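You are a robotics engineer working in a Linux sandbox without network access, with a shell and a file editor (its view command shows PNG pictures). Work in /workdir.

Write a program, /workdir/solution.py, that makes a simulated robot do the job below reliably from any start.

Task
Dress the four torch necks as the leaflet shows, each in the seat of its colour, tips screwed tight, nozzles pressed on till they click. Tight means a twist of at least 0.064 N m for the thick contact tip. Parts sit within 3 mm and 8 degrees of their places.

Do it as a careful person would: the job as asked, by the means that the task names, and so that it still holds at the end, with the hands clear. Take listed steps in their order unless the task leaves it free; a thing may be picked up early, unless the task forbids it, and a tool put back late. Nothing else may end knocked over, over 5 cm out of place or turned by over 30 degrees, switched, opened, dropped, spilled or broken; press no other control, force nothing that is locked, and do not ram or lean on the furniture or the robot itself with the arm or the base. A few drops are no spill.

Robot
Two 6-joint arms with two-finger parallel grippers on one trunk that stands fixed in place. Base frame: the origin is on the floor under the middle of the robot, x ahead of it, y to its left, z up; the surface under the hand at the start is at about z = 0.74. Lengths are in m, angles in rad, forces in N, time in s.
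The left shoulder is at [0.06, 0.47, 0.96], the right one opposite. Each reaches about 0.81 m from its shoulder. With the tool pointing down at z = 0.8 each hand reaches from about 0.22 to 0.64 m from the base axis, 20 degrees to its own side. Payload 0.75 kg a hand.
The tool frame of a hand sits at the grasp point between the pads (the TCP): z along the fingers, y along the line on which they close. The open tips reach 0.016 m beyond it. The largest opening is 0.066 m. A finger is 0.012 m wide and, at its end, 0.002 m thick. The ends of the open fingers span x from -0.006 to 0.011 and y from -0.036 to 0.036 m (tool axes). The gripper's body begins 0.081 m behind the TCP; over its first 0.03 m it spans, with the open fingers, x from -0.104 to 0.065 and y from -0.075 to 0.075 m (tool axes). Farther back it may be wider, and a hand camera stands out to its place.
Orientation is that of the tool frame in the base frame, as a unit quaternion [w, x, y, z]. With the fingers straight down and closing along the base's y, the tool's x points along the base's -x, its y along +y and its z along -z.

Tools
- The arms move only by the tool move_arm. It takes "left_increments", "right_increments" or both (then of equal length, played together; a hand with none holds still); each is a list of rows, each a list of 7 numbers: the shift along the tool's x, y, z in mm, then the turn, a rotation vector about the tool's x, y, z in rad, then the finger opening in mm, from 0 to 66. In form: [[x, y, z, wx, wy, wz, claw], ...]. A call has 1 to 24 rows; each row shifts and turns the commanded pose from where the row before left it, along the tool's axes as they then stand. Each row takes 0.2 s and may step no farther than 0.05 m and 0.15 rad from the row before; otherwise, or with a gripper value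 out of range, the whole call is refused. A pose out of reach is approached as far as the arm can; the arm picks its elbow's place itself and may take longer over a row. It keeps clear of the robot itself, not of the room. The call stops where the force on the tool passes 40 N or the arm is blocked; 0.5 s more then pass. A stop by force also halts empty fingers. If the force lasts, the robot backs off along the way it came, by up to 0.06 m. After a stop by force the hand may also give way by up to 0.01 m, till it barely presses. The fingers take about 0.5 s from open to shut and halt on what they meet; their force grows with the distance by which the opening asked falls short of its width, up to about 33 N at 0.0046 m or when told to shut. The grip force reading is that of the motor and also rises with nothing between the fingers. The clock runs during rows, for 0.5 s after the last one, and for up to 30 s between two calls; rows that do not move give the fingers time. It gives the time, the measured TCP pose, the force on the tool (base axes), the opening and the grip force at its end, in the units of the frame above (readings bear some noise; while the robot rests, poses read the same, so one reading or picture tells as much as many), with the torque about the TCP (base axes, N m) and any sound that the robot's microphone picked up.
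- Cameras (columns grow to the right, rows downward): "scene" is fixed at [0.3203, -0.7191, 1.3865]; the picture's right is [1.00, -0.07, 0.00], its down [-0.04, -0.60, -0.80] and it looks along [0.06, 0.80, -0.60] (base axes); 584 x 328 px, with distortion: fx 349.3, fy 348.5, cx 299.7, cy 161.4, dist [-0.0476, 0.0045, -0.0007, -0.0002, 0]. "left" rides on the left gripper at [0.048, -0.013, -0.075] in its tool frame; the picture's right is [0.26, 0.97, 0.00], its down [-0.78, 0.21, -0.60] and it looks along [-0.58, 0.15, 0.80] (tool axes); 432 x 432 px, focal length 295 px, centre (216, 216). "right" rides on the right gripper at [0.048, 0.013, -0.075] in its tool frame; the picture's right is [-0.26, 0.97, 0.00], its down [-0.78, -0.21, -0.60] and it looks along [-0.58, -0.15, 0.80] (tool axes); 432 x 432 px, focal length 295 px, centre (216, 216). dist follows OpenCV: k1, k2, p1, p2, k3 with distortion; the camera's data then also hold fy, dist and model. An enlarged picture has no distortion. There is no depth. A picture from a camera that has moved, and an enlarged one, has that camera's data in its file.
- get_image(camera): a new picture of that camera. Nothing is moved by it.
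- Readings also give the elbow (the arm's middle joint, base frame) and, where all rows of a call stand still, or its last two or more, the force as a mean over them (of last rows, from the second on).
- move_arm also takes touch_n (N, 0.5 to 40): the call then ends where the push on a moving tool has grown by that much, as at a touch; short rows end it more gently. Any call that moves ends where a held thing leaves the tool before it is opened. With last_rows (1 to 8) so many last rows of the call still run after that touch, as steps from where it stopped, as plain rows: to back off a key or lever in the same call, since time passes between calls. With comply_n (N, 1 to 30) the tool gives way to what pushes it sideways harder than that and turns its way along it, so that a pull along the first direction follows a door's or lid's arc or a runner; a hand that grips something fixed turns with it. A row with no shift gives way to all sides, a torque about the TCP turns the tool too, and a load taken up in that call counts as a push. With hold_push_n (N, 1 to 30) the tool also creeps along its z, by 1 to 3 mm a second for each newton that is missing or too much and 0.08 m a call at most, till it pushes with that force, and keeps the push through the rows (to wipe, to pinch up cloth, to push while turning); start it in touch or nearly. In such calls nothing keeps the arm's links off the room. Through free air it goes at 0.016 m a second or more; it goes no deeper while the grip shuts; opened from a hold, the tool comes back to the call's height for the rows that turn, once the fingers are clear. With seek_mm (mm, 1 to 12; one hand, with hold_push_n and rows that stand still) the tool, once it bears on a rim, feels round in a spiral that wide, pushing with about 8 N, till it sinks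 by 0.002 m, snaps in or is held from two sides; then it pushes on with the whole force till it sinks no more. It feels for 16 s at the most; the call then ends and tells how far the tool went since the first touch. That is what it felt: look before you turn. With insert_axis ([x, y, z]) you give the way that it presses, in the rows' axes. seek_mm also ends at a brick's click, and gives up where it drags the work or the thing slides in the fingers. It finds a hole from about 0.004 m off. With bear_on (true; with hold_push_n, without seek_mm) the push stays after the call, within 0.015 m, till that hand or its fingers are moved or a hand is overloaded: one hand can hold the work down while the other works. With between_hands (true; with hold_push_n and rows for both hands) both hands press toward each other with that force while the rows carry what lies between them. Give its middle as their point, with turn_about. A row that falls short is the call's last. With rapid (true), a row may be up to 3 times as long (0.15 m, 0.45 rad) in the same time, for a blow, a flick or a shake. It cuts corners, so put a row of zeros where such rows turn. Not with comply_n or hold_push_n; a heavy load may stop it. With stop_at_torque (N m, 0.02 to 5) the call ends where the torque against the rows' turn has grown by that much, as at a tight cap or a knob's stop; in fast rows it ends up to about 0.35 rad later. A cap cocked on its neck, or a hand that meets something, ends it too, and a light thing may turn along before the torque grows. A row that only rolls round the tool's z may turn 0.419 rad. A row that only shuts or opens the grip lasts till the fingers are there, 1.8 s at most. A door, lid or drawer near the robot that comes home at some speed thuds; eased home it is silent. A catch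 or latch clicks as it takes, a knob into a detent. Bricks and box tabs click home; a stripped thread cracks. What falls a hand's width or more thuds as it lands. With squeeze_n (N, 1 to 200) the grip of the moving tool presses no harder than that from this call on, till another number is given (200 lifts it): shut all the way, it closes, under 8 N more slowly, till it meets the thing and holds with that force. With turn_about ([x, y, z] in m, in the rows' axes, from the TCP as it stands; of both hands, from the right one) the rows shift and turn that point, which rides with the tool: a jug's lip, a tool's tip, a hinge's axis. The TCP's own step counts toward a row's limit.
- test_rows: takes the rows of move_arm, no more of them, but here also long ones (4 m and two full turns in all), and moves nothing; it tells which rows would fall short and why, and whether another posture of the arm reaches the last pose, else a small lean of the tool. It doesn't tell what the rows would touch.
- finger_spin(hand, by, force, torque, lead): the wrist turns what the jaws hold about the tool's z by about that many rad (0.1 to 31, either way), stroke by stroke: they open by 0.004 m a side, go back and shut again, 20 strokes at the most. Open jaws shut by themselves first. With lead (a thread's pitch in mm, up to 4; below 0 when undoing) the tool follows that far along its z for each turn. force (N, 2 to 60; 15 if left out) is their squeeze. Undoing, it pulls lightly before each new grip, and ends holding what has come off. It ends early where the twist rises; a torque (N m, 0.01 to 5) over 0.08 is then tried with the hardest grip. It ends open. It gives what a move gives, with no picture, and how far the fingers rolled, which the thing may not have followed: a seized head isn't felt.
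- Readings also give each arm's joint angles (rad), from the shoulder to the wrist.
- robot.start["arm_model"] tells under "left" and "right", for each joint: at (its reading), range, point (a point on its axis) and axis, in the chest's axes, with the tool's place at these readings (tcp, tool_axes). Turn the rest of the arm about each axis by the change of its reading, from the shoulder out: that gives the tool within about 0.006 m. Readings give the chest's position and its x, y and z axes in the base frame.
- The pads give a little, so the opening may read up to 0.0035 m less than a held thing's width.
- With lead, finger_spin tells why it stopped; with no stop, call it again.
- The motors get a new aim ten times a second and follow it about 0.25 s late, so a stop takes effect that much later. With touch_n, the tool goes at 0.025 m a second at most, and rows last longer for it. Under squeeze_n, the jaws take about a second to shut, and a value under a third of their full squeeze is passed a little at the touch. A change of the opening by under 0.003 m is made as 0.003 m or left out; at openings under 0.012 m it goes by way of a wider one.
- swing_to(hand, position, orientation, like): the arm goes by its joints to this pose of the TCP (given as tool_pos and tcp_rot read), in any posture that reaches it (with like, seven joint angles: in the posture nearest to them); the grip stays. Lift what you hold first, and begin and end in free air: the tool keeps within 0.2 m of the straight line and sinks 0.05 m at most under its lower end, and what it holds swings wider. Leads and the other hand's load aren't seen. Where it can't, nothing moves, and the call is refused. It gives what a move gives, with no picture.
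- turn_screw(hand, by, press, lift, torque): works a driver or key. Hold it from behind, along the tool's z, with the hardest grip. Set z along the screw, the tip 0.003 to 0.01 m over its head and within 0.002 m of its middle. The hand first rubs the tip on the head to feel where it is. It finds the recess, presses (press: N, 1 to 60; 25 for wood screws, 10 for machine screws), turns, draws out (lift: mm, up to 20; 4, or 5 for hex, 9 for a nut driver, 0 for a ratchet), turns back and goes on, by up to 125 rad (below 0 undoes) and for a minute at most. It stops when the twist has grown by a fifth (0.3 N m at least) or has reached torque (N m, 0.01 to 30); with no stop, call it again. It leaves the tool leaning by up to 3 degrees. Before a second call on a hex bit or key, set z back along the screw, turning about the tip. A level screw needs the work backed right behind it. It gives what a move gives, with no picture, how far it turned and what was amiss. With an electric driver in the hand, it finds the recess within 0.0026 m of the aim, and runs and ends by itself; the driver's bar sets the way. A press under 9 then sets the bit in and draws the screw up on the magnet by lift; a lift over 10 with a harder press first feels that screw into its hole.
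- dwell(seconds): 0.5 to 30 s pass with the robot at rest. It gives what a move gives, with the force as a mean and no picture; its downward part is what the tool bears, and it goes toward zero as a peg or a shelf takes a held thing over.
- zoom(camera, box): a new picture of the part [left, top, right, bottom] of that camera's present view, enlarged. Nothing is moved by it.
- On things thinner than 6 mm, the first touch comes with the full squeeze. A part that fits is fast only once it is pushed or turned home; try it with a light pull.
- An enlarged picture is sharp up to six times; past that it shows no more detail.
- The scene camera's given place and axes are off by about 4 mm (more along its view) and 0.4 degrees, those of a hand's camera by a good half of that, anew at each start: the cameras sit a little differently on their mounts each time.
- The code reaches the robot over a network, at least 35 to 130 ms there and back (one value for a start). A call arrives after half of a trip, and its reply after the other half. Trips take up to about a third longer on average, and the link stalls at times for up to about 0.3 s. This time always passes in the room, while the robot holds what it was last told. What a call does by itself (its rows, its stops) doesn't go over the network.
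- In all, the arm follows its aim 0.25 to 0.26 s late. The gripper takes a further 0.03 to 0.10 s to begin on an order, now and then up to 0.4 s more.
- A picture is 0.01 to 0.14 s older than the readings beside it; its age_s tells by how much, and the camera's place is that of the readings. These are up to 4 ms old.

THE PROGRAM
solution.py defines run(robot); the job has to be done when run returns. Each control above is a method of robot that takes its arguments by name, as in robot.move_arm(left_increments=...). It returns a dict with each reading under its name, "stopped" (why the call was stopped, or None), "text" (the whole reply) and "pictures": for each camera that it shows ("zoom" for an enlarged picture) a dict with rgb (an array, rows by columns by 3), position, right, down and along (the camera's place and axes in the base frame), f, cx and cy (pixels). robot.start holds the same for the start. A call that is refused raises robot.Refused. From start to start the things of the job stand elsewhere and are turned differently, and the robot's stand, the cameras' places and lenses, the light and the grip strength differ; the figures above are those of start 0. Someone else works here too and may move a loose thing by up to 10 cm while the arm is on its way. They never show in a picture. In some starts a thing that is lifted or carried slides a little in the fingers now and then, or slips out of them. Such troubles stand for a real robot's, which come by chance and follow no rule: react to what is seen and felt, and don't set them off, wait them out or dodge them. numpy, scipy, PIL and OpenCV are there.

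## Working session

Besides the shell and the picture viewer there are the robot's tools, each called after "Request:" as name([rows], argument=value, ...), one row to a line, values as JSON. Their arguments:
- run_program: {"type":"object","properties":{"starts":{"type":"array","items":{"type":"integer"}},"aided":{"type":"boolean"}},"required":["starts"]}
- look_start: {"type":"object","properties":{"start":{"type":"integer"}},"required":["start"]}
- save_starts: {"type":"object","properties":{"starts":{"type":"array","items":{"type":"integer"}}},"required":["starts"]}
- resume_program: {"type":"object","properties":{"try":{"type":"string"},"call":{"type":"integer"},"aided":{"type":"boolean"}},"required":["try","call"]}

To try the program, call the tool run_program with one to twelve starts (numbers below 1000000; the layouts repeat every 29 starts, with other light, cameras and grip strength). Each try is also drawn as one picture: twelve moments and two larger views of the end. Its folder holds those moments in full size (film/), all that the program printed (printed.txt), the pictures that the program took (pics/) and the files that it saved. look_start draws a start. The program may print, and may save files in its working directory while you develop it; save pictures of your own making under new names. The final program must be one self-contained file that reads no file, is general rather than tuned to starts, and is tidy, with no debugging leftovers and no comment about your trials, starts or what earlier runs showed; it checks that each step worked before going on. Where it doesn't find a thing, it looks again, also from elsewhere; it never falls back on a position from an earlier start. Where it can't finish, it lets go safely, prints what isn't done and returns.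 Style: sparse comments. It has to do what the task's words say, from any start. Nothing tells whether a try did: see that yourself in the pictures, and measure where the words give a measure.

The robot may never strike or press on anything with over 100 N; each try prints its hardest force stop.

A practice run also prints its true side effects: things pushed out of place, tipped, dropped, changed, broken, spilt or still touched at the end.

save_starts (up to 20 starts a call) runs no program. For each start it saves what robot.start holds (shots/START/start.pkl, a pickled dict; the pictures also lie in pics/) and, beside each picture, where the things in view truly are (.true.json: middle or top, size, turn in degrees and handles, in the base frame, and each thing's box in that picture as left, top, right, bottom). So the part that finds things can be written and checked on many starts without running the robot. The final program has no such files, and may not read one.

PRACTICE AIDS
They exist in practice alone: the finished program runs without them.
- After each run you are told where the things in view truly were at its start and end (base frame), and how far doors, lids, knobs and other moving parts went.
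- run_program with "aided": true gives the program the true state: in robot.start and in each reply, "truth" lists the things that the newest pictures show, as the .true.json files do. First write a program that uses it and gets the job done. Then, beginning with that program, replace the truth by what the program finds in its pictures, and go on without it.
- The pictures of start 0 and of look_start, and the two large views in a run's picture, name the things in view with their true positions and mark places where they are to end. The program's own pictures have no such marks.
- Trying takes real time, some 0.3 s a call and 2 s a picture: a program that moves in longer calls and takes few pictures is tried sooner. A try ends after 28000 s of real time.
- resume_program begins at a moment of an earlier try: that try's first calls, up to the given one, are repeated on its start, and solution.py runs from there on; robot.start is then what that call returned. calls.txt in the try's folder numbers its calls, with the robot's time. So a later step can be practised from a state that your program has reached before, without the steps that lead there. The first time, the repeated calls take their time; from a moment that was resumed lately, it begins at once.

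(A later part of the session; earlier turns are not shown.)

```bash
cd /workdir && cat src/plan.py
```

```text
def room(world, arm, q, opening=None, held=None, skip=(), floor=TABLE):
    """How much more room than needed the arm, and what it holds, has at each joint vector."""
    T = arm.model(q)
    P, keep = gripper_shell(arm.hand, arm.claw / 1e3 if opening is None else opening)
    keep = keep * (1 - 2 * world.daring)
    if held is not None:
        P, keep = np.vstack([P, apply(held.T, held.shape.shell)]), np.concatenate([keep, np.zeros(len(held.shape.shell))])
    elbow, wrist = (apply(arm.base(arm.errors), p) for p in chain(arm.hand, q)[:2])
    forearm = np.linspace(elbow, wrist, 7, axis=-2)
    return np.minimum((world.gaps(apply(T, P), skip, floor) - keep).min(-1), world.gaps(forearm, skip, within=0.08).min(-1) - 0.05)


def clear_of_trunk(hand, q):
    wrist, T = chain(hand, q)[1::2]
    P = np.concatenate([wrist[..., None, :], apply(T, [(-0.1, 0, -0.11), (0.06, 0, -0.08), (0, 0, 0)])], -2)
    beyond = np.maximum(apply(T, BALLS[:, :3])[..., ::2] - DECK_EDGE, 0)
    return (P[..., 0] > 0.17).all(-1) & (np.linalg.norm(beyond, axis=-1) > BALLS[:, 3]).all(-1)


def exits(arm, q):
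    """Postures a little away from q, higher or drawn back, the nearest first."""
    T, lifted = arm.model(q), [q - a * np.eye(6)[1] for a in (0, 0.1, 0.2, 0.35, 0.5)]
    moves = (0, 0.05), (0, 0.1), (0, 0.17), (0.04, 0), (0.04, 0.06), (0.05, 0.13), (0.1, 0.05), (0.1, 0.15)
    drawn = [arm.reach(shifted(backed(T, back), up * EZ), np.sign(q[4])) for back, up in moves]
    return sorted(lifted + [p for p in drawn if ease(p) > 0.1 and np.abs(p - q).max() < 1], key=lambda p: np.abs(p - q).sum())


def route(world, arm, start, goal, margin=0.012):
    """Joint vectors that lead the arm clear of everything to goal, or None. On the way it keeps above all loose parts.

    Where an end has less room than the margin, the room has to grow with the distance from it.
    """
    ends = np.array([start, goal])

    def room_at(q):
        return room(world, arm, q, held=arm.held, floor=TABLE + 0.025)
    tight = room_at(ends) - 0.001

    @functools.cache
    def clear(a, b, growth):
        path = between(arm.hand, a, b, 0.012, 0.09)
        away = [np.abs(offset(fk(arm.hand, q), fk(arm.hand, path)) * (1, 1, 1, 0.1, 0.1, 0.1)).sum(1) for q in ends]
        need = np.minimum(margin, np.min(tight[:, None] + growth * np.array(away), 0))
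        return all((room_at(path[k::4]) >= need[k::4]).all() for k in range(min(4, len(path))))

    pairs = sorted(itertools.product(exits(arm, start), exits(arm, goal)), key=lambda pair: np.abs(ends - pair).sum())
    for growth, raised, (p, q) in itertools.product((0.15, 0.06, 0.015), (0, 0.3, 0.6), pairs):
        middle = (p + q) / 2 - raised * np.eye(6)[1]
        # The wrist passes its straight posture with all other joints at rest.
        over = [np.where(np.arange(6) == 4, 0.3 * np.sign(end[4]), middle) for end in (p, q) if p[4] * q[4] < 0]
        stops = [tuple(s) for s in [start, p] + (over or [middle] * (raised > 0)) + [q, goal]]
        legs = list(zip(stops, stops[1:]))
        if all(clear(a, b, growth) for a, b in legs[-1:] + legs[:-1]):
            return [np.array(b) for a, b in legs if a != b] or [goal]
    return None


def widest(world, arm, poses, flip, openings, skip):
    """The widest of these openings that leaves the fingers room at all the poses."""
    q = arm.reach(np.array(poses), flip)
    return max(openings, key=lambda o: min(room(world, arm, q, o, None, skip, TABLE - 0.001).min(), 0.0015) + 1e-3 * o)


def viewpoints(arm, target, distances, slants):
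    """Joint vectors from which the camera has the target ahead of the fingertips, and the slant of each view."""
    distance, slant, side, spin, flip = combinations(distances, slants, np.arange(0, 6.28, 0.4), np.arange(0, 6.28, 0.4), (1, -1))
    R = aim(side, slant, spin)
    q = arm.reach(pose(R @ rx(-0.25), target - distance[:, None] * R[..., 2]) @ inv(arm.mount), flip)
    ok = ease(q) > 0.4
    ok[ok] = clear_of_trunk(arm.hand, q[ok])
    return q[ok], slant[ok]


def grasp(tilt, height, pad):
    """The tool's pose in a part's frame: leaned by tilt from straight down, with the point pad (x, z) on the part's axis."""
    R = aim(0, np.radians(tilt))
    return pose(R, height * EZ - R @ (pad[0], 0, pad[1]))


def upright_grasp(tilt, lowest):
    """A grasp of a short standing part, with the fingertips at a given height."""
    t = np.radians(tilt)
    return grasp(tilt, lowest + 0.004 * np.cos(t) + 0.006 * np.sin(t), (0.005, 0.012))


def lying_grasp(tilt, height, below):
    """A grasp of a lying part, with the fingertips a given way below its axis."""
    lean = np.radians(abs(90 - tilt))
    return grasp(tilt, height, (0.003, 0.016 - (below - 0.005 * np.sin(lean)) / np.cos(lean)))


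AZIMUTHS = np.arange(72) * np.pi / 36
FINGERTIP = np.array((0.0034, 0, 0.016))
GRASPS = {NECK: [grasp(tilt, height, (0.004, 0.008)) for tilt, height in ((25, 0.065), (38, 0.055), (50, 0.045), (62, 0.042))],
          RING: [upright_grasp(tilt, 0.002) for tilt in (20, 30, 40, 50)],
          DIFFUSER: [upright_grasp(tilt, 0.006) for tilt in (20, 30, 40, 50)] + [lying_grasp(tilt, 0.0105, 0.007) for tilt in (60, 80)],
          TIP: [lying_grasp(tilt, 0.019, 0.0045) for tilt in (55, 68, 80, 95, 110)],
          NOZZLE: [lying_grasp(tilt, 0.028, 0.011) for tilt in (55, 68, 80, 95, 110)]}
GRIPPED = {NECK: 0.0232, RING: 0.0283, DIFFUSER: 0.0188, TIP: 0.0108, NOZZLE: 0.0271}
# Heights of a part's lower end above the neck's: where it is just clear, where it starts to fit closely, where it rests.
LEVELS = {NECK: (FOOT, FOOT, 0), RING: (0.134, 0.112, 0.085), DIFFUSER: (0.134, 0.134, 0.112), TIP: (0.134, 0.134, 0.1255),
          NOZZLE: (0.16, 0.131, 0.095)}


def stances(world, arm, T, opening, skip, lifts=(0.04,)):
    """The cost (inf: unfit) of tool poses from which the hand is also to draw back and to rise, and the wrist's flip for each."""
    shape, T = T.shape[:-2], T.reshape(-1, 4, 4)
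    lowest = apply(T, fingertips(opening))[..., 2].min(-1)
    costs, least = np.full((2, len(T)), np.inf), 0.08 - 0.07 * world.daring
    for cost, flip in zip(costs, (1, -1)):
        i = np.flatnonzero((ease(arm.reach(T, flip)) > least) & (lowest > TABLE + 0.0005))
        qs = np.array([arm.reach(P, flip) for P in [T[i], backed(T[i], 0.04)] + [shifted(T[i], h * EZ) for h in lifts]])
        easy, space = ease(qs).min(0), np.full(len(i), 0.009)
        ok = (easy > least) & clear_of_trunk(arm.hand, qs).all(0) & (np.ptp(qs, axis=0).max(-1) < 1)
        for q in qs:
            for k in np.array_split(np.flatnonzero(ok), ok.sum() // 300 + 1) if ok.any() else ():
                space[k] = np.minimum(space[k], room(world, arm, q[k], opening, None, skip, TABLE - 0.008))
            ok &= space > 0
        cost[i[ok]] = 0.2 / (easy[ok] + 0.08 - least) + 0.003 / (space[ok] + 0.001) + np.abs(qs[0, ok]) @ (0, 0, 0, 0.05, 0, 0.02) - 0.5
    return costs.min(0).reshape(shape), (1 - 2 * costs.argmin(0)).reshape(shape)


def direct_grasps(shape, P):
    """Tool poses [grasp, turn] at a part that rests at P, by the grasps with which it can be put in its place."""
    turns = AZIMUTHS[::2] if abs(P[2, 2]) > 0.8 else np.array([0, -0.1, 0.1])
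    return P @ pose(rz(turns)) @ np.array(GRASPS[shape])[:, None]


def taking_costs(world, arms, thing, P):
    """The cost [arm, grasp] of taking a part from the table, were it to rest at P."""
    T = direct_grasps(thing.shape, P)
    return np.array([stances(world, arm, T, 2 * thing.shape.radius + 0.007, [thing])[0].min(-1) for arm in arms])


def station_stances(world, arm, shape, station, grasps, azimuths=AZIMUTHS):
    """Stances [grasp, azimuth] at a part that is in its place on a station."""
    clear, _, rest = LEVELS[shape]
    T = station.T @ pose(rz(azimuths), rest * EZ) @ np.array(grasps)[:, None]
    skip = [t for t in world.stack(station) if t.shape is shape]
    return stances(world, arm, T, 2 * shape.radius + 0.009, skip, ((clear - rest) / 2, clear - rest + 0.015))


def loose_holds(thing):
    """Other ways to grip a part on the table: tool poses, their costs, the opening, the skew and the width that is gripped."""
    shape, r = thing.shape, thing.shape.posts[:, 0].max()
    yaw, width = np.arctan2(thing.T[1, 2], thing.T[0, 2]), GRIPPED[shape]

    def poses(headings, leans, sways, spots, depth):
        heading, lean, sway, spot = combinations(headings, np.linspace(-1.14, 1.14, leans), sways, spots)
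        R = ry(np.pi - lean)
        edge = np.column_stack([0.0034 + np.clip(0.0075 * lean, -0.003, 0.003), 0 * lean, np.full(len(lean), 0.016)])
        p = np.outer(depth / 2 * np.tan(lean), EX) - depth * EZ - (R @ edge[..., None])[..., 0]
        T = pose(rz(heading) @ rx(sway), apply(thing.T, np.outer(spot, EZ))) @ pose(R, p)
        return T, np.abs(sway) + 0.3 * np.abs(lean) + 20 * np.abs(spot - np.median(spots))
    if thing.upright:
        for depth in (0.003, 0.0045, 0.006):
            T, cost = poses(AZIMUTHS[::2], 49, (0, -0.15, 0.15), [shape.length], depth)
            yield T, cost + 200 * (0.006 - depth), 2 * r + 0.006, 0, width
        return
    spots = {TIP: (0.013, 0.018, 0.023), NOZZLE: (0.006, 0.015, 0.028, 0.04, 0.056), NECK: (0.045, 0.065)}.get(shape, [shape.length / 2])
    for skew in (0, -0.35, 0.35, -0.7, 0.7):
        T, cost = poses(yaw + skew + AZIMUTHS[::36], 25, (0, -0.15, 0.15, -0.3, 0.3), spots, max(0.0035, 0.45 * r))
        yield T, cost + 2 * skew ** 2, 2 * r / np.cos(skew) + 0.01 * abs(np.tan(skew)) + 0.006, skew, width
    if shape is TIP:
        for skew in (0, -0.15, 0.15):
            T, cost = poses(yaw + skew + AZIMUTHS[18::36], 25, [0], [shape.length / 2], 0.0035)
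            yield T, cost + 0.4 + 3 * abs(skew), shape.length + 0.008, skew, shape.length - 0.001


Hold = collections.namedtuple("Hold", "cost arm T flip opening skew width", defaults=(0, None))


def best_hold(world, arms, thing, noise=np.zeros):
    holds = []
    for T, extra, opening, skew, width in loose_holds(thing):
        for arm in arms:
            cost, flip = stances(world, arm, T, opening, [thing])
            k = (cost + extra + noise(len(T))).argmin()
            holds.append(Hold(cost[k] + extra[k], arm, T[k], flip[k], opening, skew, width))
    return min(holds, key=lambda h: h.cost + noise(1)[0])


def push_starts(thing, way, height):
    """Poses with the shut fingertips just behind a part, or within a ring, and a cost for each."""
    shape, across = thing.shape, abs(way @ thing.T[:3, 2]) < 0.5
    spots = (0, -0.22, 0.22, -0.44, 0.44) if across and not thing.upright else (0,)
    side, tilt, roll, spot = combinations(AZIMUTHS[::3], (0.15, 0.3, 0.45, 0.6, 0.72, 0.82, 0.92, 1.1), AZIMUTHS[::6], spots)
    R, fingers = aim(side, tilt, roll), np.vstack([FINGER_SHELL, FINGER_SHELL * (1, -1, 1)])
    fingers = fingers[fingers[:, 2] > 0.01 - 3 * shape.radius]
    T = pose(R, apply(thing.T, np.outer((0.5 + spot) * shape.length, EZ)) - R @ FINGERTIP)
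    T[:, 2, 3] += TABLE + height - apply(T, fingers)[..., 2].min(-1)
    if shape is RING:
        return T[tilt < 0.8], 0.4 + 0.4 * tilt[tilt < 0.8]
    near, far = np.zeros(len(T)), np.full(len(T), shape.length / 2 + 0.03)
    for _ in range(7):
        back = (near + far) / 2
        clear = shape.distance(apply(inv(thing.T) @ shifted(T, -np.outer(back, way)), fingers)).min(-1) > 0.001
        near, far = np.where(clear, near, back), np.where(clear, back, far)
    play = np.maximum(far - (shape.radius if across else shape.length / 2), 0.002)
    return shifted(T, -np.outer(far, way)), 100 * play + np.abs(spot) + 0.7 * height / shape.radius


def best_push(world, arms, thing, noise=np.zeros):
    """For a part that cannot be gripped: the hold from which and the pose to which to push it."""
    start, shell, options = thing.T, apply(thing.T, thing.shape.shell), []
    space, r = min(world.gaps(shell, [thing], 0).min() - 0.001, 0.002), thing.shape.radius

    @functools.cache
    def later(d):
        thing.T = shifted(start, np.array(d))
        cost, reach = best_hold(world, arms, thing).cost, min(np.linalg.norm(thing.middle - arm.shoulder) for arm in arms)
        thing.T = start
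        stuck = 10 + 30 * max(reach - 0.65, 0) - 60 * world.gaps(shell + d, [thing], 0).mean()
        return min(cost + 10 * np.linalg.norm(d), stuck) + noise(1)[0]
    yaws = AZIMUTHS[::6] if thing.upright else np.arctan2(start[1, 2], start[0, 2]) + AZIMUTHS[::18]
    for way in rz(yaws)[..., 0]:
        steps = np.outer((0.012, 0.025, 0.04, 0.06), way)
        steps = steps[np.cumprod(world.gaps(shell + steps[:, None], [thing], 0).min(1) > space) > 0]
        rolls = not thing.upright and abs(way @ start[:3, 2]) < 0.5
        for height in ((0.003, r, 1.5 * r, 1.85 * r) if rolls else (0.003,)) * bool(len(steps)):
            T, extra = push_starts(thing, way, height)
            for arm in arms:
                cost, flip = stances(world, arm, T, 0, [thing])
                for k in np.argsort(cost + extra + noise(len(T)))[:min(np.isfinite(cost).sum(), 24):4]:
                    ends = shifted(T[k], steps + 0.003 * way - min(height - 0.003, 0.003) * EZ)
                    free = np.cumprod(stances(world, arm, ends, 0, [thing])[0] < np.inf) > 0
                    options += [(Hold(cost[k] + extra[k] + later(tuple(d)), arm, T[k], flip[k], 0), end) for end, d in zip(ends[free], steps)]
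    return min(options, key=lambda o: o[0].cost, default=(Hold(np.inf, *[None] * 4), None))


def free_spots(world, shape, upright, arms):
    """Resting poses [spot, turn] with room around them, those within easy reach of the arms first."""
    xy = np.column_stack(combinations(*(np.arange(a + 0.045, b - 0.045, 0.02) for a, b in WORK_AREA.T + ((0.02, 0), (0, 0)))))
    X = np.column_stack([xy, np.full(len(xy), TABLE + 0.006)])
    spare = world.gaps(X, floor=0, within=0.1) - (shape.radius if upright else shape.length / 2) - 0.022
    strain = sum(np.abs(np.linalg.norm(xy - arm.shoulder[:2], axis=1) - 0.42) for arm in arms) - 3 * np.minimum(spare, 0.02)
    order = [i for i in np.argsort(strain) if spare[i] > 0]
    return [np.array([resting(shape, upright, xy[i], yaw) for yaw in AZIMUTHS[::4]]) for i in order]


def release(thing, upright, opening, lean):
    """The tool's pose in the frame of the resting part. Where it leans farther than lean, it is righted and the part tips down."""
    G, P = inv(thing.T), resting(thing.shape, upright, (0, 0), 0)
    T = P @ pose(rz(0 if upright else -np.arctan2(G[1, 2], G[0, 2]))) @ G
    excess, pivot = max(np.arccos(-T[2, 2]) - lean, 0), apply(T, thing.middle)
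    T = pose(rot(excess * unit(np.cross(EZ + 1e-6 * EX, T[:3, 2]))), pivot) @ shifted(T, -pivot)
    lowest = apply(T, np.vstack([apply(thing.T, thing.shape.shell), fingertips(opening)]))[:, 2].min()
    return inv(P) @ shifted(T, max(TABLE - lowest, 0) * EZ)


def best_arc(world, arm, station, G):
    """A smooth run of azimuths, clockwise, through which the hand can turn a contact tip: its worth, the run and the wrist's flip.

    It is to be long, and to start where no other neck blocks the camera's view.
    """
    azimuths, stack, arcs = -np.arange(-72, 73) * np.pi / 36, world.stack(station), []
    T = station.T @ pose(rz(azimuths), (LEVELS[TIP][2] + 0.002) * EZ) @ G
    cost, flip = stances(world, arm, T, 0.026, [t for t in stack if t.shape is TIP], (0.004,))
    steady = (np.abs(np.diff(arm.reach(T, flip), axis=0)).max(1) < 0.3) & (np.maximum(cost[1:], cost[:-1]) < 0.9)
    watched = apply(station.T, np.vstack([circle_edge(z * EZ, 0.011, 0, 8)[:, :3] for z in (0.112, 0.131)]))
    for run in np.split(np.arange(len(T)), np.flatnonzero(~steady) + 1):
        for i, k in enumerate(run[:-7]):
            blocked = world.hidden(watched, (T[k] @ arm.mount)[:3, 3], stack).mean()
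            arc = azimuths[run[i:i + 28]]
            arcs.append((len(arc) - 20 * blocked - 0.001 * abs(2 * i + 28 - len(run)), arc, flip[k]))
    return max(arcs, key=lambda arc: arc[0], default=(-np.inf, None, None))


class NeckRoutes:
    """A neck's foot fits its seat only two ways round, and an arm reaches a station only from some sides, if at all.

    So a neck may have to be set down in a free pocket or seat and taken anew. Turns count in steps of 5 degrees.
    """

    def __init__(self, world, arms):
        self.stations, scene, costs = world.pockets + world.seats, copy.copy(world), []
        for other in self.stations + [None]:
            scene.things = world.loose() + ([Thing(NECK, other.T, other)] if other else [])
            costs.append([[station_stances(scene, arm, NECK, s, GRASPS[NECK])[0] for s in self.stations] for arm in arms])
        self.beside = np.array(costs)

    def costs(self, goal, taken):
        """The cost of a stance [arm, station, grasp, azimuth], and those left for a neck that is held [arm, grasp, turn
        in the hand] or that stands [station, turn]."""
        taken, goal = [self.stations.index(s) for s in taken], self.stations.index(goal)
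        stance = 1 + self.beside[taken + [-1]].max(0)
        stance[:, taken] = np.inf
        azimuth, turn_ = np.ogrid[:72, :36]
        standing = np.full((8, 36), np.inf)
        for _ in range(5):
            standing[4:, 1:], standing[goal, 0] = np.inf, 0
            held = (stance[..., None] + standing[:, None, (azimuth + turn_) % 36]).min((1, 3))
            standing = (stance[..., None] + held[:, None, :, (turn_ - azimuth) % 36]).min((0, 2, 3))
            standing[4:] += 1.5
        standing[4:, 1:], standing[goal, 0] = np.inf, 0
        return stance, np.minimum(held, 99), standing

    def best_order(self, goals, seated):
        """The order in which to move the necks; goals maps where each stands to its seat."""
        @functools.cache
        def finish(done):
            options = []
            for start in goals.keys() - done:
                taken = seated + [goals[s] if s in done else s for s in goals if s is not start]
                stance, held, _ = self.costs(goals[start], taken)
                cost = min((stance[:, self.stations.index(start)].min(-1) + held.mean(-1)).min(), 99) + 99 * (goals[start] in taken)
                later, order = finish(done | {start})
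                options.append((cost + later, [start] + order))
            return min(options, key=lambda o: o[0], default=(0, []))
        return finish(frozenset())
```

```bash
cd /workdir && cat src/skills.py
```

```text
PADS = np.array((0.003, 0, 0.012))
PITCH, OVERTURN = 0.00115, 0.0009
SEARCH = 1e-3 * np.array([(0, 0), (0, 0), (1.2, 0), (-1.2, 0), (0, 1.2), (0, -1.2)])
TWISTS = [grasp(tilt, 0.019, (0.003, 0.0085)) for tilt in (80, 70, 90, 60)]
ANY_GRASP = np.zeros((2, 1))


class Worker:
    """Moves one arm at a time, looks at things and handles them."""

    def __init__(self, robot):
        link = Link(robot)
        self.arms = [Arm(link, hand) for hand in HANDS]
        self.world = World()
        self.busy, self.stale = None, False
        self.doubt, self.random = 0, np.random.default_rng(0)

    def noise(self, size):
        """Added to costs, so that what has just failed is tried in another way."""
        return 0.4 * self.doubt * self.random.random(size)

    def park(self):
        if self.busy:
            self.travel(self.busy, self.busy.rest)
            self.busy = None

    def travel(self, arm, goal):
        if self.busy is not arm:
            self.park()
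            self.busy = arm
        for _ in range(4):
            path = route(self.world, arm, arm.q, goal)
            if path:
                arm.follow(path)
                if np.abs(arm.q - goal).max() < 0.08:
                    return
            elif path := route(self.world, arm, arm.q, arm.rest):
                arm.follow(path)
                if not route(self.world, arm, arm.q, goal):
                    break
            else:
                self.withdraw(arm)
        raise Setback("the arm does not get there")

    def withdraw(self, arm):
        """Draws the hand back or up, whichever way has more room."""
        T = arm.T
        moves = [0.045 * unit(up * EZ - back * T[:3, 2]) for back, up in ((1, 0), (1, 0.5), (1, 2), (0, 1))][3 * bool(arm.held):]
        paths = [arm.reach(shifted(T, np.outer((0.3, 0.6, 1), d)), np.sign(arm.q[4])) for d in moves]
        spaces = [min(room(self.world, arm, q).min(), 0.002) if ease(q).min() > 0 else -1 for q in paths]
        if max(spaces) > -1:
            arm.glide(shifted(T, moves[np.argmax(spaces)]))
        else:
            arm.follow([arm.q - 0.08 * np.eye(6)[1]])

    def turn_to(self, arm, target, distances, slants, cost=None, floor=TABLE + 0.03):
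        """Takes the camera to a viewpoint with room, the steepest unless a cost is given; tells whether there was one."""
        q, slant = viewpoints(arm, target, distances, slants)
        if not len(q):
            return False
        costs = cost(q) if cost else slant + 0.1 * np.abs(q - arm.q).max(1) + 0.2 * (q[:, 4] * arm.q[4] < 0)
        q = q[np.argsort(costs + self.noise(len(q)))[:600]]
        for batch in np.array_split(q, len(q) // 40 + 1):
            ok = room(self.world, arm, batch, 0.066, floor=floor) > 0.015
            if ok.any():
                self.travel(arm, batch[ok.argmax()])
                return True
        return False

    def look(self, arm, *args, **options):
        return arm.picture() if self.turn_to(arm, *args, **options) else None

    def face(self, thing, distances, slants, tried=()):
        """Takes a camera to where nothing hides the part, on another side than the views tried; gives its arm."""
        X, arm = thing.middle, self.nearer_arm(thing.middle)
        arm.claw = 66.0

        def cost(q):
            eyes = (arm.model(q) @ arm.mount)[:, :3, 3]
            rays = unit(eyes - X)
            blocked = self.world.gaps(np.linspace(X + 0.03 * rays, eyes, 12), [thing], 0).min(0) < 0.012
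            known = sum(rays @ unit(v.T[:3, 3] - X) > 0.85 for v in tried)
            return np.abs(rays @ thing.T[:3, 2]) + (1 - rays[:, 2]) * (not thing.upright) + 2 * blocked + known + 0.1 * np.abs(q - arm.q).max(1)
        if not self.turn_to(arm, X, distances, slants, cost):
            raise Setback(f"the {thing} cannot be looked at")
        return arm

    def nearer_arm(self, X):
        return min(self.arms, key=lambda arm: np.linalg.norm(arm.shoulder - X))

    def lose(self, thing):
        self.world.things.remove(thing)
        self.world.ghosts.append(thing)
        self.world.phantoms.append(thing)
        self.stale = True
        raise Setback(f"the {thing} is not where it was seen")

    def refit(self, thing, views):
        """Places a part anew by close pictures; for a contact tip this also tells which way it points."""
        shape, sights = thing.shape, [sight(self.world, v, [thing]) for v in views]
        if thing.station:
            T, share, _ = fit_shifted(shape, thing.T, sights, [0.003, 0.003, 0.002], (6, 4, 2, 1, 0.5)[2 * (shape is not NECK):])
        else:
            starts = [thing.T]
            if not thing.upright and not thing.turn_known:
                starts.append(thing.T @ pose(rx(np.pi), shape.length * EZ))
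            T, share, _ = max((fit_on_table(shape, P, sights) for P in starts), key=support)
        if share < 0.33:
            self.lose(thing)
        thing.T = T

    def inspect(self, thing):
        """Looks at a lying part from near by."""
        arm = self.face(thing, (0.2, 0.26), (0.1, 0.35, 0.6, 0.85))
        self.refit(thing, [arm.close_up(thing.middle, thing.shape.length + 0.03)])
        thing.turn_known = True

    def reach_for(self, thing, hold):
        """Brings the open fingers round a part, after a last look at it; gives their pose."""
        arm, G, seen = hold.arm, inv(thing.T) @ hold.T, thing.T
        openings = hold.opening + np.array((0, 0.004, 0.008, 0.02))
        arm.claw = 1e3 * min(widest(self.world, arm, [backed(hold.T, 0.04)], hold.flip, openings, [thing]), 0.066)
        self.travel(arm, arm.reach(backed(hold.T, 0.04), hold.flip))
        self.refit(thing, [arm.picture()])
        T = thing.T @ G
        if np.abs(apply(thing.T, thing.shape.shell) - apply(seen, thing.shape.shell)).max() > 0.005 \
                and stances(self.world, arm, T, hold.opening, [thing])[0] == np.inf:
            raise Setback(f"the {thing} has moved")
        if hold.opening > 2 * thing.shape.radius:
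            arm.grip(widest(self.world, arm, [T, backed(T, 0.02)], hold.flip, openings[:3], [thing]))
        else:
            arm.grip(hold.opening)
        for back, within in ((0.014, 0.001), (0, 0.0012)):
            arm.glide(backed(T, back))
            arm.home_in(PADS, apply(backed(T, back), PADS), within, tries=3)
        if np.linalg.norm((apply(arm.T, PADS) - apply(T, PADS)) / (0.004, 0.004, 0.006)) > 1:
            raise Setback(f"the hand does not get to the {thing}")
        return T

    def take(self, thing, hold):
        """Grips a part and lifts it."""
        arm, T = hold.arm, self.reach_for(thing, hold)
        arm.width, width = arm.clamp(), hold.width or GRIPPED[thing.shape]
        if not 0.75 * width < arm.width < width + (0.0008 if hold.skew else 0.0025):
            self.lose(thing)
        place, station = thing.T, thing.station
        squared = pose(rz(hold.skew), T[:3, 3]) @ shifted(place, -T[:3, 3])
        self.world.things.remove(thing)
        thing.T, thing.station, thing.home, arm.held = inv(T) @ squared, None, False, thing
        try:
            if station and station.is_seat:
                self.draw_out(arm, FOOT)
            arm.glide(shifted(T, 0.04 * EZ))
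        except Setback:
            self.let_go(arm, place, station)
            raise

    def draw_out(self, arm, depth):
        """Pulls a neck from a seat by force rather than by way, for any push to the side wedges it."""
        T = arm.T
        for force in (6, 9, 12, 15, 18, 21, 24):
            arm.glide(shifted(T, (arm.T[2, 3] - T[2, 3] + 0.002) * EZ), force=force * EZ)
            if arm.T[2, 3] - T[2, 3] > depth:
                return
        raise Setback(f"the {arm.held} sticks in the seat")

    def check_hold(self, arm, views):
        thing = arm.held
        T, share, _ = fit_in_hand(thing.shape, thing.T, views, (5, 2.5, 1, 0.5))
        if share > 0.35:
            thing.T = T
        if thing.shape is NECK:
            close = arm.close_up(apply(arm.T @ thing.T, 0.012 * EZ), 0.05)
            T, share, _ = fit_in_hand(NECK, find_foot(thing.T, close), [views[0], close], (1.5, 0.8, 0.5, 0.4), 0.001, foot_edges)
            if share > 0.35:
                thing.T, thing.turn_known = T, True

    def let_go(self, arm, T, station=None):
        """Opens the hand where it is and draws it back; the part is then taken to be at T."""
        thing, arm.held = arm.held, None
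        thing.T, thing.station = T, station
        self.world.things.append(thing)
        openings = arm.width + np.array((0.007, 0.011, 0.015))
        arm.grip(widest(self.world, arm, [arm.T], np.sign(arm.q[4]), openings, self.world.stack(station) if station else [thing]))
        self.withdraw(arm)

    def find_spot(self, arm, upright, wanted):
        """A resting pose for the held part from which it is easily taken, the tool's pose for letting go and the wrist's flip."""
        thing, opening = arm.held, arm.width + 0.009
        users = [a for a, costs in zip(self.arms, wanted) if costs.min() < 2]
        spots, best = free_spots(self.world, thing.shape, upright, users + [arm])[:120], (np.inf,)
        for lean in (np.pi, 0.9, 0.5):
            G = release(thing, upright, opening, lean)
            for n, P in enumerate(spots):
                cost, flip = stances(self.world, arm, shifted(P, 0.001 * EZ) @ G, opening, [])
                for k in np.argsort(cost)[:1 if upright else len(P):2]:
                    if cost[k] < min(best[0], 3):
                        later = np.sort((taking_costs(self.world, self.arms, thing, P[k]) + wanted).min(1))
                        option = cost[k] + min(later[0], 9) + 0.2 * min(later[1], 3), P[k], P[k] @ G, flip[k]
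                        best = min(best, option, key=lambda b: b[0])
                if best[0] < 0.5 + 0.03 * n:
                    break
            if best[0] < np.inf:
                return best[1:]
        raise Setback(f"there is no free spot for the {thing}")

    def set_down(self, arm, wanted=ANY_GRASP):
        """Lays the held part on the table; wanted adds a cost for each [arm, grasp] by which it may be taken again."""
        thing = arm.held
        self.check_hold(arm, [arm.picture()])
        upright = abs((arm.T @ thing.T)[2, 2]) > 0.8 and thing.shape in (RING, DIFFUSER)
        place, T, flip = self.find_spot(arm, upright, wanted)
        point = thing.middle
        self.travel(arm, arm.reach(shifted(T, 0.04 * EZ), flip))
        arm.glide(shifted(T, 0.008 * EZ))
        arm.sink(point, apply(T, point), 0.001)
        self.let_go(arm, place)
        if upright:
            self.refit(thing, [arm.picture()])
        else:
            self.inspect(thing)

    def push(self, thing, hold, end):
        """Shoves a part out of its corner with the shut fingertips."""
        arm, T = hold.arm, self.reach_for(thing, hold)
        end, self.stale = shifted(end, T[:3, 3] - hold.T[:3, 3]), True
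        arm.glide(end, 0.003)
        arm.glide(shifted(end, 0.04 * EZ))

    def ways_to_move(self, world, thing):
        """Holds and pushes for a part that lies awkwardly; the margins shrink till there is a fair one."""
        ways = []
        for daring in (0, 0.5, 1):
            with world.dare(daring):
                found = [(best_hold(world, self.arms, thing, self.noise), None)]
                if found[0][0].cost > 3.5 - self.doubt / 2:
                    found.append(best_push(world, self.arms, thing, self.noise))
            ways += [(hold.cost + 2 * daring, daring, hold, end) for hold, end in found]
            if min(way[0] for way in ways) < 5:
                break
        return sorted(ways, key=lambda way: way[0])

    def relocate(self, thing, wanted=ANY_GRASP):
        """Moves a part that lies awkwardly to a better spot, or a step toward it; tells whether there was a way."""
        cost, daring, hold, end = self.ways_to_move(self.world, thing)[0]
        if cost == np.inf:
            return False
        with self.world.dare(daring):
            self.take(thing, hold) if end is None else self.push(thing, hold, end)
        if hold.arm.held:
            self.set_down(hold.arm, wanted)
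        return True

    def locate(self, station, views, but=None):
        """The pose of a station as these views show it."""
        stack = [t for t in self.world.stack(station) if t is not but]
        if not stack and not station.is_seat:
            return station.T
        sights = [sight(self.world, v, stack) for v in views]
        T, share, _ = fit_shifted(Stack(stack) if stack else Socket, station.T, sights, [0.001, 0.001, 0.0006])
        return T if share > 0.4 else station.T

    def put(self, arm, station, azimuth, flip):
        """Fits the held part to a station, lets go and checks that it is there."""
        thing, base = arm.held, station.T
        clear, mouth, rest = LEVELS[thing.shape]

        def at(height):
            return base @ pose(rz(azimuth), height * EZ) @ inv(thing.T)

        def look():
            """Places the part in the hand and the station anew; gives how deep the one is in the other."""
            nonlocal azimuth, base
            views, before = [arm.picture(), arm.close_up(apply(base, clear * EZ), 0.06)], thing.T
            self.check_hold(arm, views)
            azimuth += np.pi * (before[:3, 0] @ thing.T[:3, 0] < 0)
            base = self.locate(station, views)
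            return base[2, 3] + mouth - (arm.T @ thing.T)[2, 3]
        self.travel(arm, arm.reach(at(clear + 0.015), flip))
        for miss in SEARCH:
            arm.glide(at(clear + 0.007))
            look()
            arm.glide(at(mouth + 0.005))
            if self.enter(arm, apply(base, (*miss, mouth))) or thing.shape is TIP and look() > 0.0012:
                return self.push_home(arm, base[2, 3] + rest, station)
        arm.glide(at(clear + 0.015))
        raise Setback(f"the {thing} does not go onto {station}")

    def enter(self, arm, mouth):
        """Lowers the held part; tells whether it has gone in far enough to be let go."""
        shape, point = arm.held.shape, arm.held.T[:3, 3]

        def depth():
            return mouth[2] - apply(arm.T, point)[2]
        if shape is TIP:
            # The thread may take the tip with a jolt, or out of the fingers.
            with contextlib.suppress(Setback):
                arm.sink(point, mouth, 0.004)
            return arm.slipped or depth() > 0.002
        arm.sink(point, mouth, 0.005)
        if 0.0025 < depth() < 0.009:
            arm.glide(shifted(arm.T, (depth() - 0.012) * EZ), 0.004, force=-2 * EZ, point=point)
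        if shape is not NECK or depth() > 0.008:
            return depth() > 0.008
        arm.seek()
        if 0.0035 < depth() < 0.006:
            self.draw_out(arm, depth())
        return depth() > 0.006

    def push_home(self, arm, height, station):
        """Presses the held part down till its lower end is at this height, or a nozzle till it clicks, and lets go."""
        thing, clicks, point = arm.held, arm.clicks, arm.held.T[:3, 3]
        T = shifted(arm.T, (height - apply(arm.T, point)[2]) * EZ)
        if thing.shape is not TIP:
            for force in (0, 8, 14, 20, 26) if thing.shape is NOZZLE else (0, 3, 7):
                arm.glide(T, 0.008, force=-force * EZ, point=point)
                if arm.clicks > clicks if thing.shape is NOZZLE else apply(arm.T, point)[2] < height + 0.002:
                    break
            if force > 3:
                arm.glide(arm.T, force=0 * EZ)
        thing.clicked = thing.clicked or arm.clicks > clicks
        X = (T @ thing.T)[:3, 0]
        self.let_go(arm, pose(rz(np.arctan2(X[1], X[0])), station.T[:3, 3] + LEVELS[thing.shape][2] * EZ), station)
        self.confirm(thing, self.pictures(arm, thing))

    def pictures(self, arm, thing):
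        """A wide and a close picture of a part on a station."""
        length = min(thing.shape.length, 0.06)
        return [arm.picture(), arm.close_up(apply(thing.T, (length / 2 - 0.005) * EZ), length + 0.04)]

    def measure(self, thing, views):
        """Finds how high a part sits on what is below it; gives its pose in these views, or None if they do not show it."""
        station, shape = thing.station, thing.shape
        clear, _, rest = LEVELS[shape]
        base, sights = self.locate(station, views, thing), [sight(self.world, v, [thing]) for v in views]
        across = unit(np.cross(thing.middle - views[0].T[:3, 3], EZ))
        axes, lean = np.array([across, np.cross(EZ, across), EZ]), 0.015 if shape in (NECK, NOZZLE) else 1e-6
        spread, reaches = ([0.001, 1e-6], (3, 1.5, 0.8, 0.5)) if station.is_seat else ([0.003, 0.003], (6, 4, 2, 1, 0.5))

        def fit(height):
            def place(x):
                return pose(rx(x[3]) @ ry(x[4]) @ thing.T[:3, :3], base[:3, 3] + height * EZ + x[:3] @ axes)
            return fit_shape(shape, sights, place, spread + [0.003, lean, lean], reaches)
        heights = np.arange(rest, rest + 0.011 if shape is TIP else clear, 0.004)
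        T, share, count = max(map(fit, heights), key=support)
        if share < 0.47 or share * count < 60:
            return None
        thing.proud = T[2, 3] - base[2, 3] - rest
        thing.T = pose(thing.T[:3, :3], apply(station.T, (rest + thing.proud) * EZ))
        thing.home = thing.proud < 0.002 and shape is not TIP and (shape is not NOZZLE or thing.clicked or thing.proud < 0.001)
        return T

    def seen_on_station(self, thing, views=(), looks=2):
        """Measures a part by these views, and failing that from other sides; tells whether it was there."""
        tried = []
        while not views or self.measure(thing, views) is None:
            tried += views[:1]
            if not looks:
                return False
            views, looks = self.pictures(self.face(thing, (0.15, 0.2, 0.26), (0.7, 0.9, 1.1), tried), thing), looks - 1
        return True

    def confirm(self, thing, views=()):
        if not self.seen_on_station(thing, views):
            self.lose(thing)

    def press_again(self, thing):
        """Takes a part that sits too high anew and pushes it down."""
        T = thing.T @ pose(rz(AZIMUTHS)) @ np.array(GRASPS[thing.shape])[:, None]
        station, opening = thing.station, 2 * thing.shape.radius + 0.009
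        costs, flips = np.array([stances(self.world, arm, T, opening, [thing], (-thing.proud,)) for arm in self.arms]).swapaxes(0, 1)
        k = cheapest(costs + self.noise(costs.shape))
        arm = self.arms[k[0]]
        T = self.reach_for(thing, Hold(0, arm, T[k[1:]], flips[k], opening))
        arm.width = arm.clamp()
        self.world.things.remove(thing)
        thing.T, arm.held = inv(T) @ thing.T, thing
        self.push_home(arm, (T @ thing.T)[2, 3] - thing.proud, station)

    def screw(self, tip):
        """Turns a contact tip down stroke by stroke, and on past its seat with the hardest grip, which slips well above 0.064 N m."""
        station = tip.station
        arcs = [(*best_arc(self.world, arm, station, G), arm, G) for arm in self.arms for G in TWISTS]
        _, azimuths, flip, arm, G = max(arcs, key=lambda arc: round(arc[0], 0) - 8 * self.noise(1)[0])
        if azimuths is None:
            raise Setback(f"there is no room to turn the tip on {station}")
        first, last = azimuths[[0, -1]]
        point, place = apply(inv(G), 0.019 * EZ), tip.T[:3, 3]

        def at(azimuth):
            return pose(rz(azimuth), place) @ G

        def sweep(end, **options):
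            start = (first + last) / 2 + wrap(np.arctan2(arm.T[1, 2], arm.T[0, 2]) - (first + last) / 2)
            arm.follow(arm.reach(at(np.linspace(start, end, int(abs(end - start) / 0.12) + 2)[1:]), flip), point=point, **options)

        def stroke(hard):
            if np.linalg.norm(offset(arm.T, at(first))[:3]) > 0.01:
                arm.glide(at(first))
            arm.home_in(point, place + 0.019 * EZ, 0.0015, tries=4)
            if not 0.008 < (arm.clamp() if hard else arm.grip(0, 12)) < 0.0125:
                raise Setback("the fingers have missed the tip")
            sweep(last, force=-2 * EZ)
            arm.grip(0.026)
            sweep(first)

        arm.claw, advance = 26.0, PITCH * (first - last) / (2 * np.pi)
        self.travel(arm, arm.reach(backed(at(first), 0.04), flip))
        left, allowed, hard = tip.proud, 0.0009, False
        for _ in range(10):
            T = self.measure(tip, self.pictures(arm, tip))
            if T is None:
                self.withdraw(arm)
                self.confirm(tip)
                raise Setback(f"the tip on {station} is hard to see")
            if left < -OVERTURN:
                if tip.proud < allowed:
                    tip.home = True
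                    return self.withdraw(arm)
                allowed += 0.0003
            hard = hard or tip.proud > left + 0.001
            place, left = T[:3, 3], max(left, tip.proud)
            for _ in range(int(0.0019 / advance) + 1):
                stroke(hard or left < 0.0005 + advance)
                place, left = place - np.clip(left, 0, advance) * EZ, left - advance
                if left < -OVERTURN:
                    break
        raise Setback(f"the tip on {station} does not go home")


def cheapest(costs):
    if not np.min(costs) < 50:
        raise Setback("no arm can get at it")
    return np.unravel_index(np.argmin(costs), np.shape(costs))
```

```bash
cd /workdir && cat src/job.py
```

```text
# Places on the table that are looked at: always, and while a part is missing.
OVERVIEW = [(-0.15, 0.27), (0.12, 0.3), (0.11, 0.02), (-0.15, 0.02), (-0.15, -0.23), (0.12, -0.23)]
CORNERS = [(-0.2, 0.36), (0, 0.35), (0.18, 0.3), (0.08, 0.14), (-0.08, 0.15), (-0.22, 0.12), (-0.22, -0.1), (-0.07, -0.05),
           (0.08, -0.08), (0.18, -0.27), (0, -0.27), (-0.2, -0.29)]


class Job(Worker):
    """Finds the bench and the parts, and dresses the necks in the leaflet's order."""

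    def __init__(self, robot):
        super().__init__(robot)
        self.routes, self.goal, self.trouble, self.views = None, None, None, []
        self.middle = np.mean([arm.T[1, 3] for arm in self.arms]) - 0.04

    def rise_and_rest(self, arm):
        """The first move, before the bench is known: high over it to the arm's own side."""
        q = arm.q
        while fk(arm.hand, q)[2, 3] < 1.03:
            q[1] -= 0.03
        arm.follow([q, arm.rest])

    def take_sight(self, view, span):
        turn_to_fixtures(view, span)
        information = fit_fixtures(view, self.world.hidden, (10, 6, 4, 2, 2), [0.02] * 3 + [0.2] * 3)
        if information is not None:
            view.arm.add_sight(view, information)
            self.views.append(view)
        return information is not None

    def find_bench(self, arm, guess):
        """Looks for the rail, first where it is guessed to be and then to either side; sets the arm's origin."""
        arm.errors, arm.sights = np.zeros_like(arm.errors), []
        for aside in (0, -0.12, 0.12, -0.24, 0.24, 0.06, -0.06):
            arm.origin, arm.claw = shifted(guess, aside * EY), 66.0
            view = self.look(arm, np.array((-0.06, 0, 0.76)), (0.34, 0.38), (0.2, 0.4, 0.6, 0.75), floor=0.88)
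            if view:
                arm.grip(0.032)
                arm.fit_mount([view, arm.picture()], np.linspace(-0.006, 0.006, 5))
                view.T = arm.model(view.q) @ arm.mount
                F = inv(search_fixtures(view)[0])
                arm.origin, view.T = F @ arm.origin, F @ view.T
                if self.take_sight(view, 0.1):
                    return
        raise Setback("the rail cannot be found")

    def calibrate(self, arm):
        """Looks at the fixtures from many postures, to learn where the hand truly is for given readings."""
        done, views = [arm.q], []

        def cost(q):
            novelty = np.linalg.norm((q[:, None] - np.array(done)) * (2, 2, 1.5, 0.7, 1.2, 0.5), axis=2).min(1)
            return 0.15 * np.abs(q - arm.q).max(1) + 0.5 * np.maximum(np.abs(q[:, 3]) - 1.8, 0) - np.minimum(novelty, 1 if early else 1.8)
        while len(arm.sights) < 12 and len(done) < 20:
            early = len(arm.sights) < 4
            arm.claw = (66.0, 66.0, 36.0)[len(done) % 3]
            ranges = ((0.28, 0.33), (0.2, 0.5, 0.7)) if early else ((0.17, 0.22, 0.28), (0.2, 0.5, 0.75, 0.95))
            view = self.look(arm, np.array((-0.045, 0, 0.76)), *ranges, cost, 0.86 if early else TABLE + 0.03)
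            done.append(arm.q)
            if view:
                views.append(view)
                self.take_sight(view, 0.1 if early else 0.03)
        if len(arm.sights) < 7:
            raise Setback("the fixtures cannot be made out")
        arm.fit_mount(views, (-0.002, 0, 0.002))
        arm.fit_errors()

    def sweep(self, arm, targets, distances=(0.33,)):
        """Pictures of those of these places on the table that lie on the arm's side."""
        arm.claw, other = 66.0, SHOULDER[HANDS[arm.hand == "left"]]
        X = [np.array((*xy, TABLE)) for xy in targets]
        X = [p for p in X if np.linalg.norm(p - arm.shoulder) < np.linalg.norm(p - apply(arm.origin, other)) + 0.08]
        views = [self.look(arm, p, distances, (0.05, 0.25, 0.45, 0.65, 0.85)) for p in X]
        return [v for v in views if v]

    def get_bearings(self):
        """Finds the bench, which is first sought ahead of the hands, calibrates the arms and sees what lies about."""
        guess, self.views = pose(p=(-0.5, -self.middle, 0)), []
        for arm in self.arms:
            self.rise_and_rest(arm)
        for arm in sorted(self.arms, key=lambda arm: abs(SHOULDER[arm.hand][1] - self.middle)):
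            self.find_bench(arm, guess)
            self.calibrate(arm)
            self.views += self.sweep(arm, OVERVIEW)
            guess = arm.base(arm.errors)
        self.world.leaflet = find_leaflet(self.views) or self.world.leaflet
        read_colours(self.world, self.views)
        self.survey(self.views)
        self.views = []

    def survey(self, views=()):
        """Finds the loose parts anew; while some are missing, it looks from other places too."""
        before, views = self.world.loose(), list(views)
        for targets, distances, needed in ((OVERVIEW * (not views), (0.33,), 1.1), (CORNERS, (0.24, 0.28), 0.9)):
            for arm in sorted(self.arms, key=lambda arm: arm is not self.busy):
                views += self.sweep(arm, targets, distances)
            self.world.things = [t for t in self.world.things if t.station]
            find_parts(self.world, views, needed)
            self.search_stations()
            if not any(self.world.missing(shape) for shape in LEVELS):
                break
        self.world.phantoms = [t for t in self.world.phantoms if t.station and self.world.missing(t.shape)]
        for thing in self.world.things:
            if thing.shape is NECK and not thing.colour:
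                thing.colour = min({s.colour for s in self.world.seats} - {t.colour for t in self.world.things})
        for thing in self.world.loose():
            for old in before:
                if old.shape is thing.shape and old.turn_known and np.linalg.norm(old.middle - thing.middle) < 0.004:
                    thing.T, thing.turn_known = old.T, True
        self.stale = False

    def search_stations(self):
        """Looks whether a missing part has come to rest on a station."""
        for station in self.world.seats + self.world.pockets:
            shape = (list(LEVELS) + [None])[len(self.world.stack(station))]
            if shape and self.world.missing(shape) and (station.is_seat or shape is NECK):
                thing = Thing(shape, shifted(station.T, LEVELS[shape][2] * EZ), station)
                self.world.things.append(thing)
                if not self.seen_on_station(thing, looks=1):
                    self.world.things.remove(thing)

    def holder(self):
        return next((arm for arm in self.arms if arm.held), None)

    def part_on(self, station, shape):
        return next((t for t in self.world.stack(station) if t.shape is shape), None)

    def clear_corners(self):
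        """Moves one of the parts that the seated necks would shut in; tells whether there was one."""
        later, kinds = copy.copy(self.world), list(LEVELS)
        for thing in self.world.loose():
            later.things = [t for t in self.world.loose() if kinds.index(t.shape) >= kinds.index(thing.shape)]
            later.things += [Thing(shape, shifted(s.T, LEVELS[shape][2] * EZ), s) for s in self.world.seats for shape in kinds]
            poses = [thing.T] if thing.turn_known else [thing.T, thing.T @ pose(rx(np.pi), thing.shape.length * EZ)]
            if max(taking_costs(later, self.arms, thing, P).min() for P in poses) < 1.3:
                continue
            now, then = (self.ways_to_move(world, thing)[0][0] for world in (self.world, later))
            if now < then + 0.3 * (thing.middle[0] > 0) - 0.1:
                (self.relocate if thing.turn_known else self.inspect)(thing)
                return True
        return False

    def seat_of(self, neck):
        return next(s for s in self.world.seats if s.colour == neck.colour)

    def next_neck(self):
        """Takes one step toward having the necks in their seats; tells whether there was any to take."""
        arm, necks = self.holder(), [t for t in self.world.things if t.shape is NECK]
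        self.routes = routes = self.routes or NeckRoutes(self.world, self.arms)
        taken = [t.station for t in necks if t.station]
        if arm:
            neck = arm.held
            self.check_hold(arm, [arm.picture()])
            if not neck.turn_known:
                raise Setback(f"the foot of the {neck} cannot be made out")
            standing = routes.costs(self.seat_of(neck), taken)[2]
            costs, flips = np.array([station_stances(self.world, arm, NECK, s, [inv(neck.T)]) for s in routes.stations])[:, :, 0].swapaxes(0, 1)
            costs = costs + np.tile(standing, 2) + [[99 * (s in taken)] for s in routes.stations]
            i, j = cheapest(costs + self.noise(costs.shape))
            self.put(arm, routes.stations[i], AZIMUTHS[j], flips[i, j])
            return True
        if self.world.missing(NECK):
            self.stale = True
            raise Setback("a neck is missing")
        for neck in necks:
            if not neck.station:
                return self.fetch(NECK, [np.minimum(routes.costs(self.seat_of(neck), taken)[1].mean(-1) / 5, 5)]) is not None
            if neck.station is self.seat_of(neck) and not neck.home:
                self.press_again(neck)
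                return True
        left = {t.station: t for t in necks if t.station is not self.seat_of(t)}
        if not left:
            return False
        begun = [s for s, t in left.items() if t.turn_known]
        start = (begun or routes.best_order({s: self.seat_of(t) for s, t in left.items()}, [s for s in taken if s not in left])[1])[0]
        neck = left[start]
        held = routes.costs(self.seat_of(neck), [s for s in taken if s is not start])[1]
        turn_ = round(np.arctan2(neck.T[1, 0], neck.T[0, 0]) / AZIMUTHS[1])
        later = held[..., (turn_ - np.arange(72)) % 36] if neck.turn_known else held.mean(-1, keepdims=True)
        costs, flips = np.array([station_stances(self.world, arm, NECK, start, GRASPS[NECK]) for arm in self.arms]).swapaxes(0, 1)
        k = cheapest(costs + later + self.noise(costs.shape))
        T = pose(rz(AZIMUTHS[k[2]]), neck.T[:3, 3]) @ GRASPS[NECK][k[1]]
        self.take(neck, Hold(0, self.arms[k[0]], T, flips[k], 2 * NECK.radius + 0.005))
        return True

    def fetch(self, shape, wanted):
        """Takes a loose part so that it can go to one of the stations; wanted is the cost of that [station, arm, grasp].

        If no part lies right for that, one is moved instead.
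        """
        parts = self.world.loose(shape)
        for thing in parts:
            if not thing.turn_known:
                self.inspect(thing)
        if not parts:
            self.stale = True
            raise Setback(f"a {shape.name} is missing")
        costs = np.array([taking_costs(self.world, self.arms, t, t.T) for t in parts])[:, None] + wanted
        costs += self.noise(costs.shape)
        pairs = np.minimum(costs.min((2, 3)), 6)
        for i, j in sorted(zip(*linear_sum_assignment(pairs)), key=pairs.__getitem__):
            thing = parts[i]
            if pairs[i, j] < min(2.5 + self.doubt, 6):
                a, g = cheapest(costs[i, j])
                T, opening = direct_grasps(shape, thing.T)[g], 2 * shape.radius + 0.007
                cost, flip = stances(self.world, self.arms[a], T, opening, [thing])
                k = (cost + self.noise(len(T))).argmin()
                self.take(thing, Hold(0, self.arms[a], T[k], flip[k], opening))
                thing.turn_known = shape is not NECK
                return j
            if self.relocate(thing, wanted[j]):
                return j
        raise Setback(f"no {shape.name} can be got at")

    def next_part(self, shape, below):
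        """Takes one step toward having a part of this kind home on each neck; tells whether there was any to take."""
        arm = self.holder()
        seats = [s for s in self.world.seats if self.part_on(s, below) and not self.part_on(s, shape)]
        if arm:
            self.check_hold(arm, [arm.picture()])
            costs, flips = np.array([station_stances(self.world, arm, shape, s, [inv(arm.held.T)]) for s in seats])[:, :, 0].swapaxes(0, 1)
            costs += self.noise(costs.shape) + [[0.8 * (s is not self.goal)] for s in seats]
            if costs.min() < 5 and self.doubt < 3:
                i, j = cheapest(costs)
                self.put(arm, seats[i], AZIMUTHS[j], flips[i, j])
            else:
                self.set_down(arm)
            return True
        for thing in self.world.things:
            if thing.shape is shape and thing.station and not thing.home:
                (self.screw if shape is TIP else self.press_again)(thing)
                return True
        if seats:
            wanted = [[station_stances(self.world, a, shape, s, GRASPS[shape], AZIMUTHS[::2])[0].min(-1) for a in self.arms] for s in seats]
            self.goal = seats[self.fetch(shape, np.array(wanted))]
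        return bool(seats)

    def recover(self):
        """Frees the hand after a setback."""
        arm = self.busy
        if arm is None:
            return
        if arm.slipped:
            arm.held, self.stale = None, True
        if not arm.held and arm.claw < 30:
            arm.grip(arm.reading("opening") + 0.012)
        if room(self.world, arm, arm.q, held=arm.held) < 0.012:
            self.withdraw(arm)

    def persist(self, step, shape=None):
        """Repeats a step, which handles parts of one kind, till there is nothing left to it; starts afresh after each setback."""
        self.doubt = 0
        for _ in range(60):
            try:
                if self.trouble:
                    self.recover()
                if (arm := self.holder()) and arm.held.shape is not shape:
                    self.set_down(arm)
                if self.stale and not self.holder():
                    self.survey()
                if not step():
                    return
                self.trouble, self.doubt = None, max(self.doubt - 0.5, 0)
            except FAILURES as setback:
                print("setback:", setback)
                self.trouble, self.doubt = setback, self.doubt + 1
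                if self.doubt > 7:
                    break
        raise Setback(str(self.trouble or "the work does not get on"))

    def review(self):
        """Looks at all nozzles once more; tells whether one needed another push."""
        for seat in self.world.seats:
            if nozzle := self.part_on(seat, NOZZLE):
                self.confirm(nozzle)
        return self.next_part(NOZZLE, TIP)

    def work(self):
        self.persist(self.get_bearings)
        with contextlib.suppress(Setback):
            self.persist(self.clear_corners)
        self.persist(self.next_neck, NECK)
        for below, shape in zip(LEVELS, list(LEVELS)[1:]):
            self.persist(functools.partial(self.next_part, shape, below), shape)
        self.persist(self.review, NOZZLE)

    def wind_up(self):
        """Lays down what is still held and takes the hands away."""
        for _ in range(4):
            try:
                self.recover()
                if self.holder():
                    self.set_down(self.holder())
                return self.park()
            except FAILURES as setback:
                print("setback:", setback)
                self.doubt += 1

    def report(self):
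        undone = [f"the {shape.name} on {seat}" for shape in LEVELS for seat in self.world.seats
                  if not any(t.shape is shape and t.home and t.colour in (None, seat.colour) for t in self.world.stack(seat))]
        print("Not done: " + ", ".join(undone) if undone else "All four necks are dressed.")


def run(robot):
    job = Job(robot)
    try:
        job.work()
    except Setback as setback:
        print("giving up:", setback)
    finally:
        job.wind_up()
        job.report()
```

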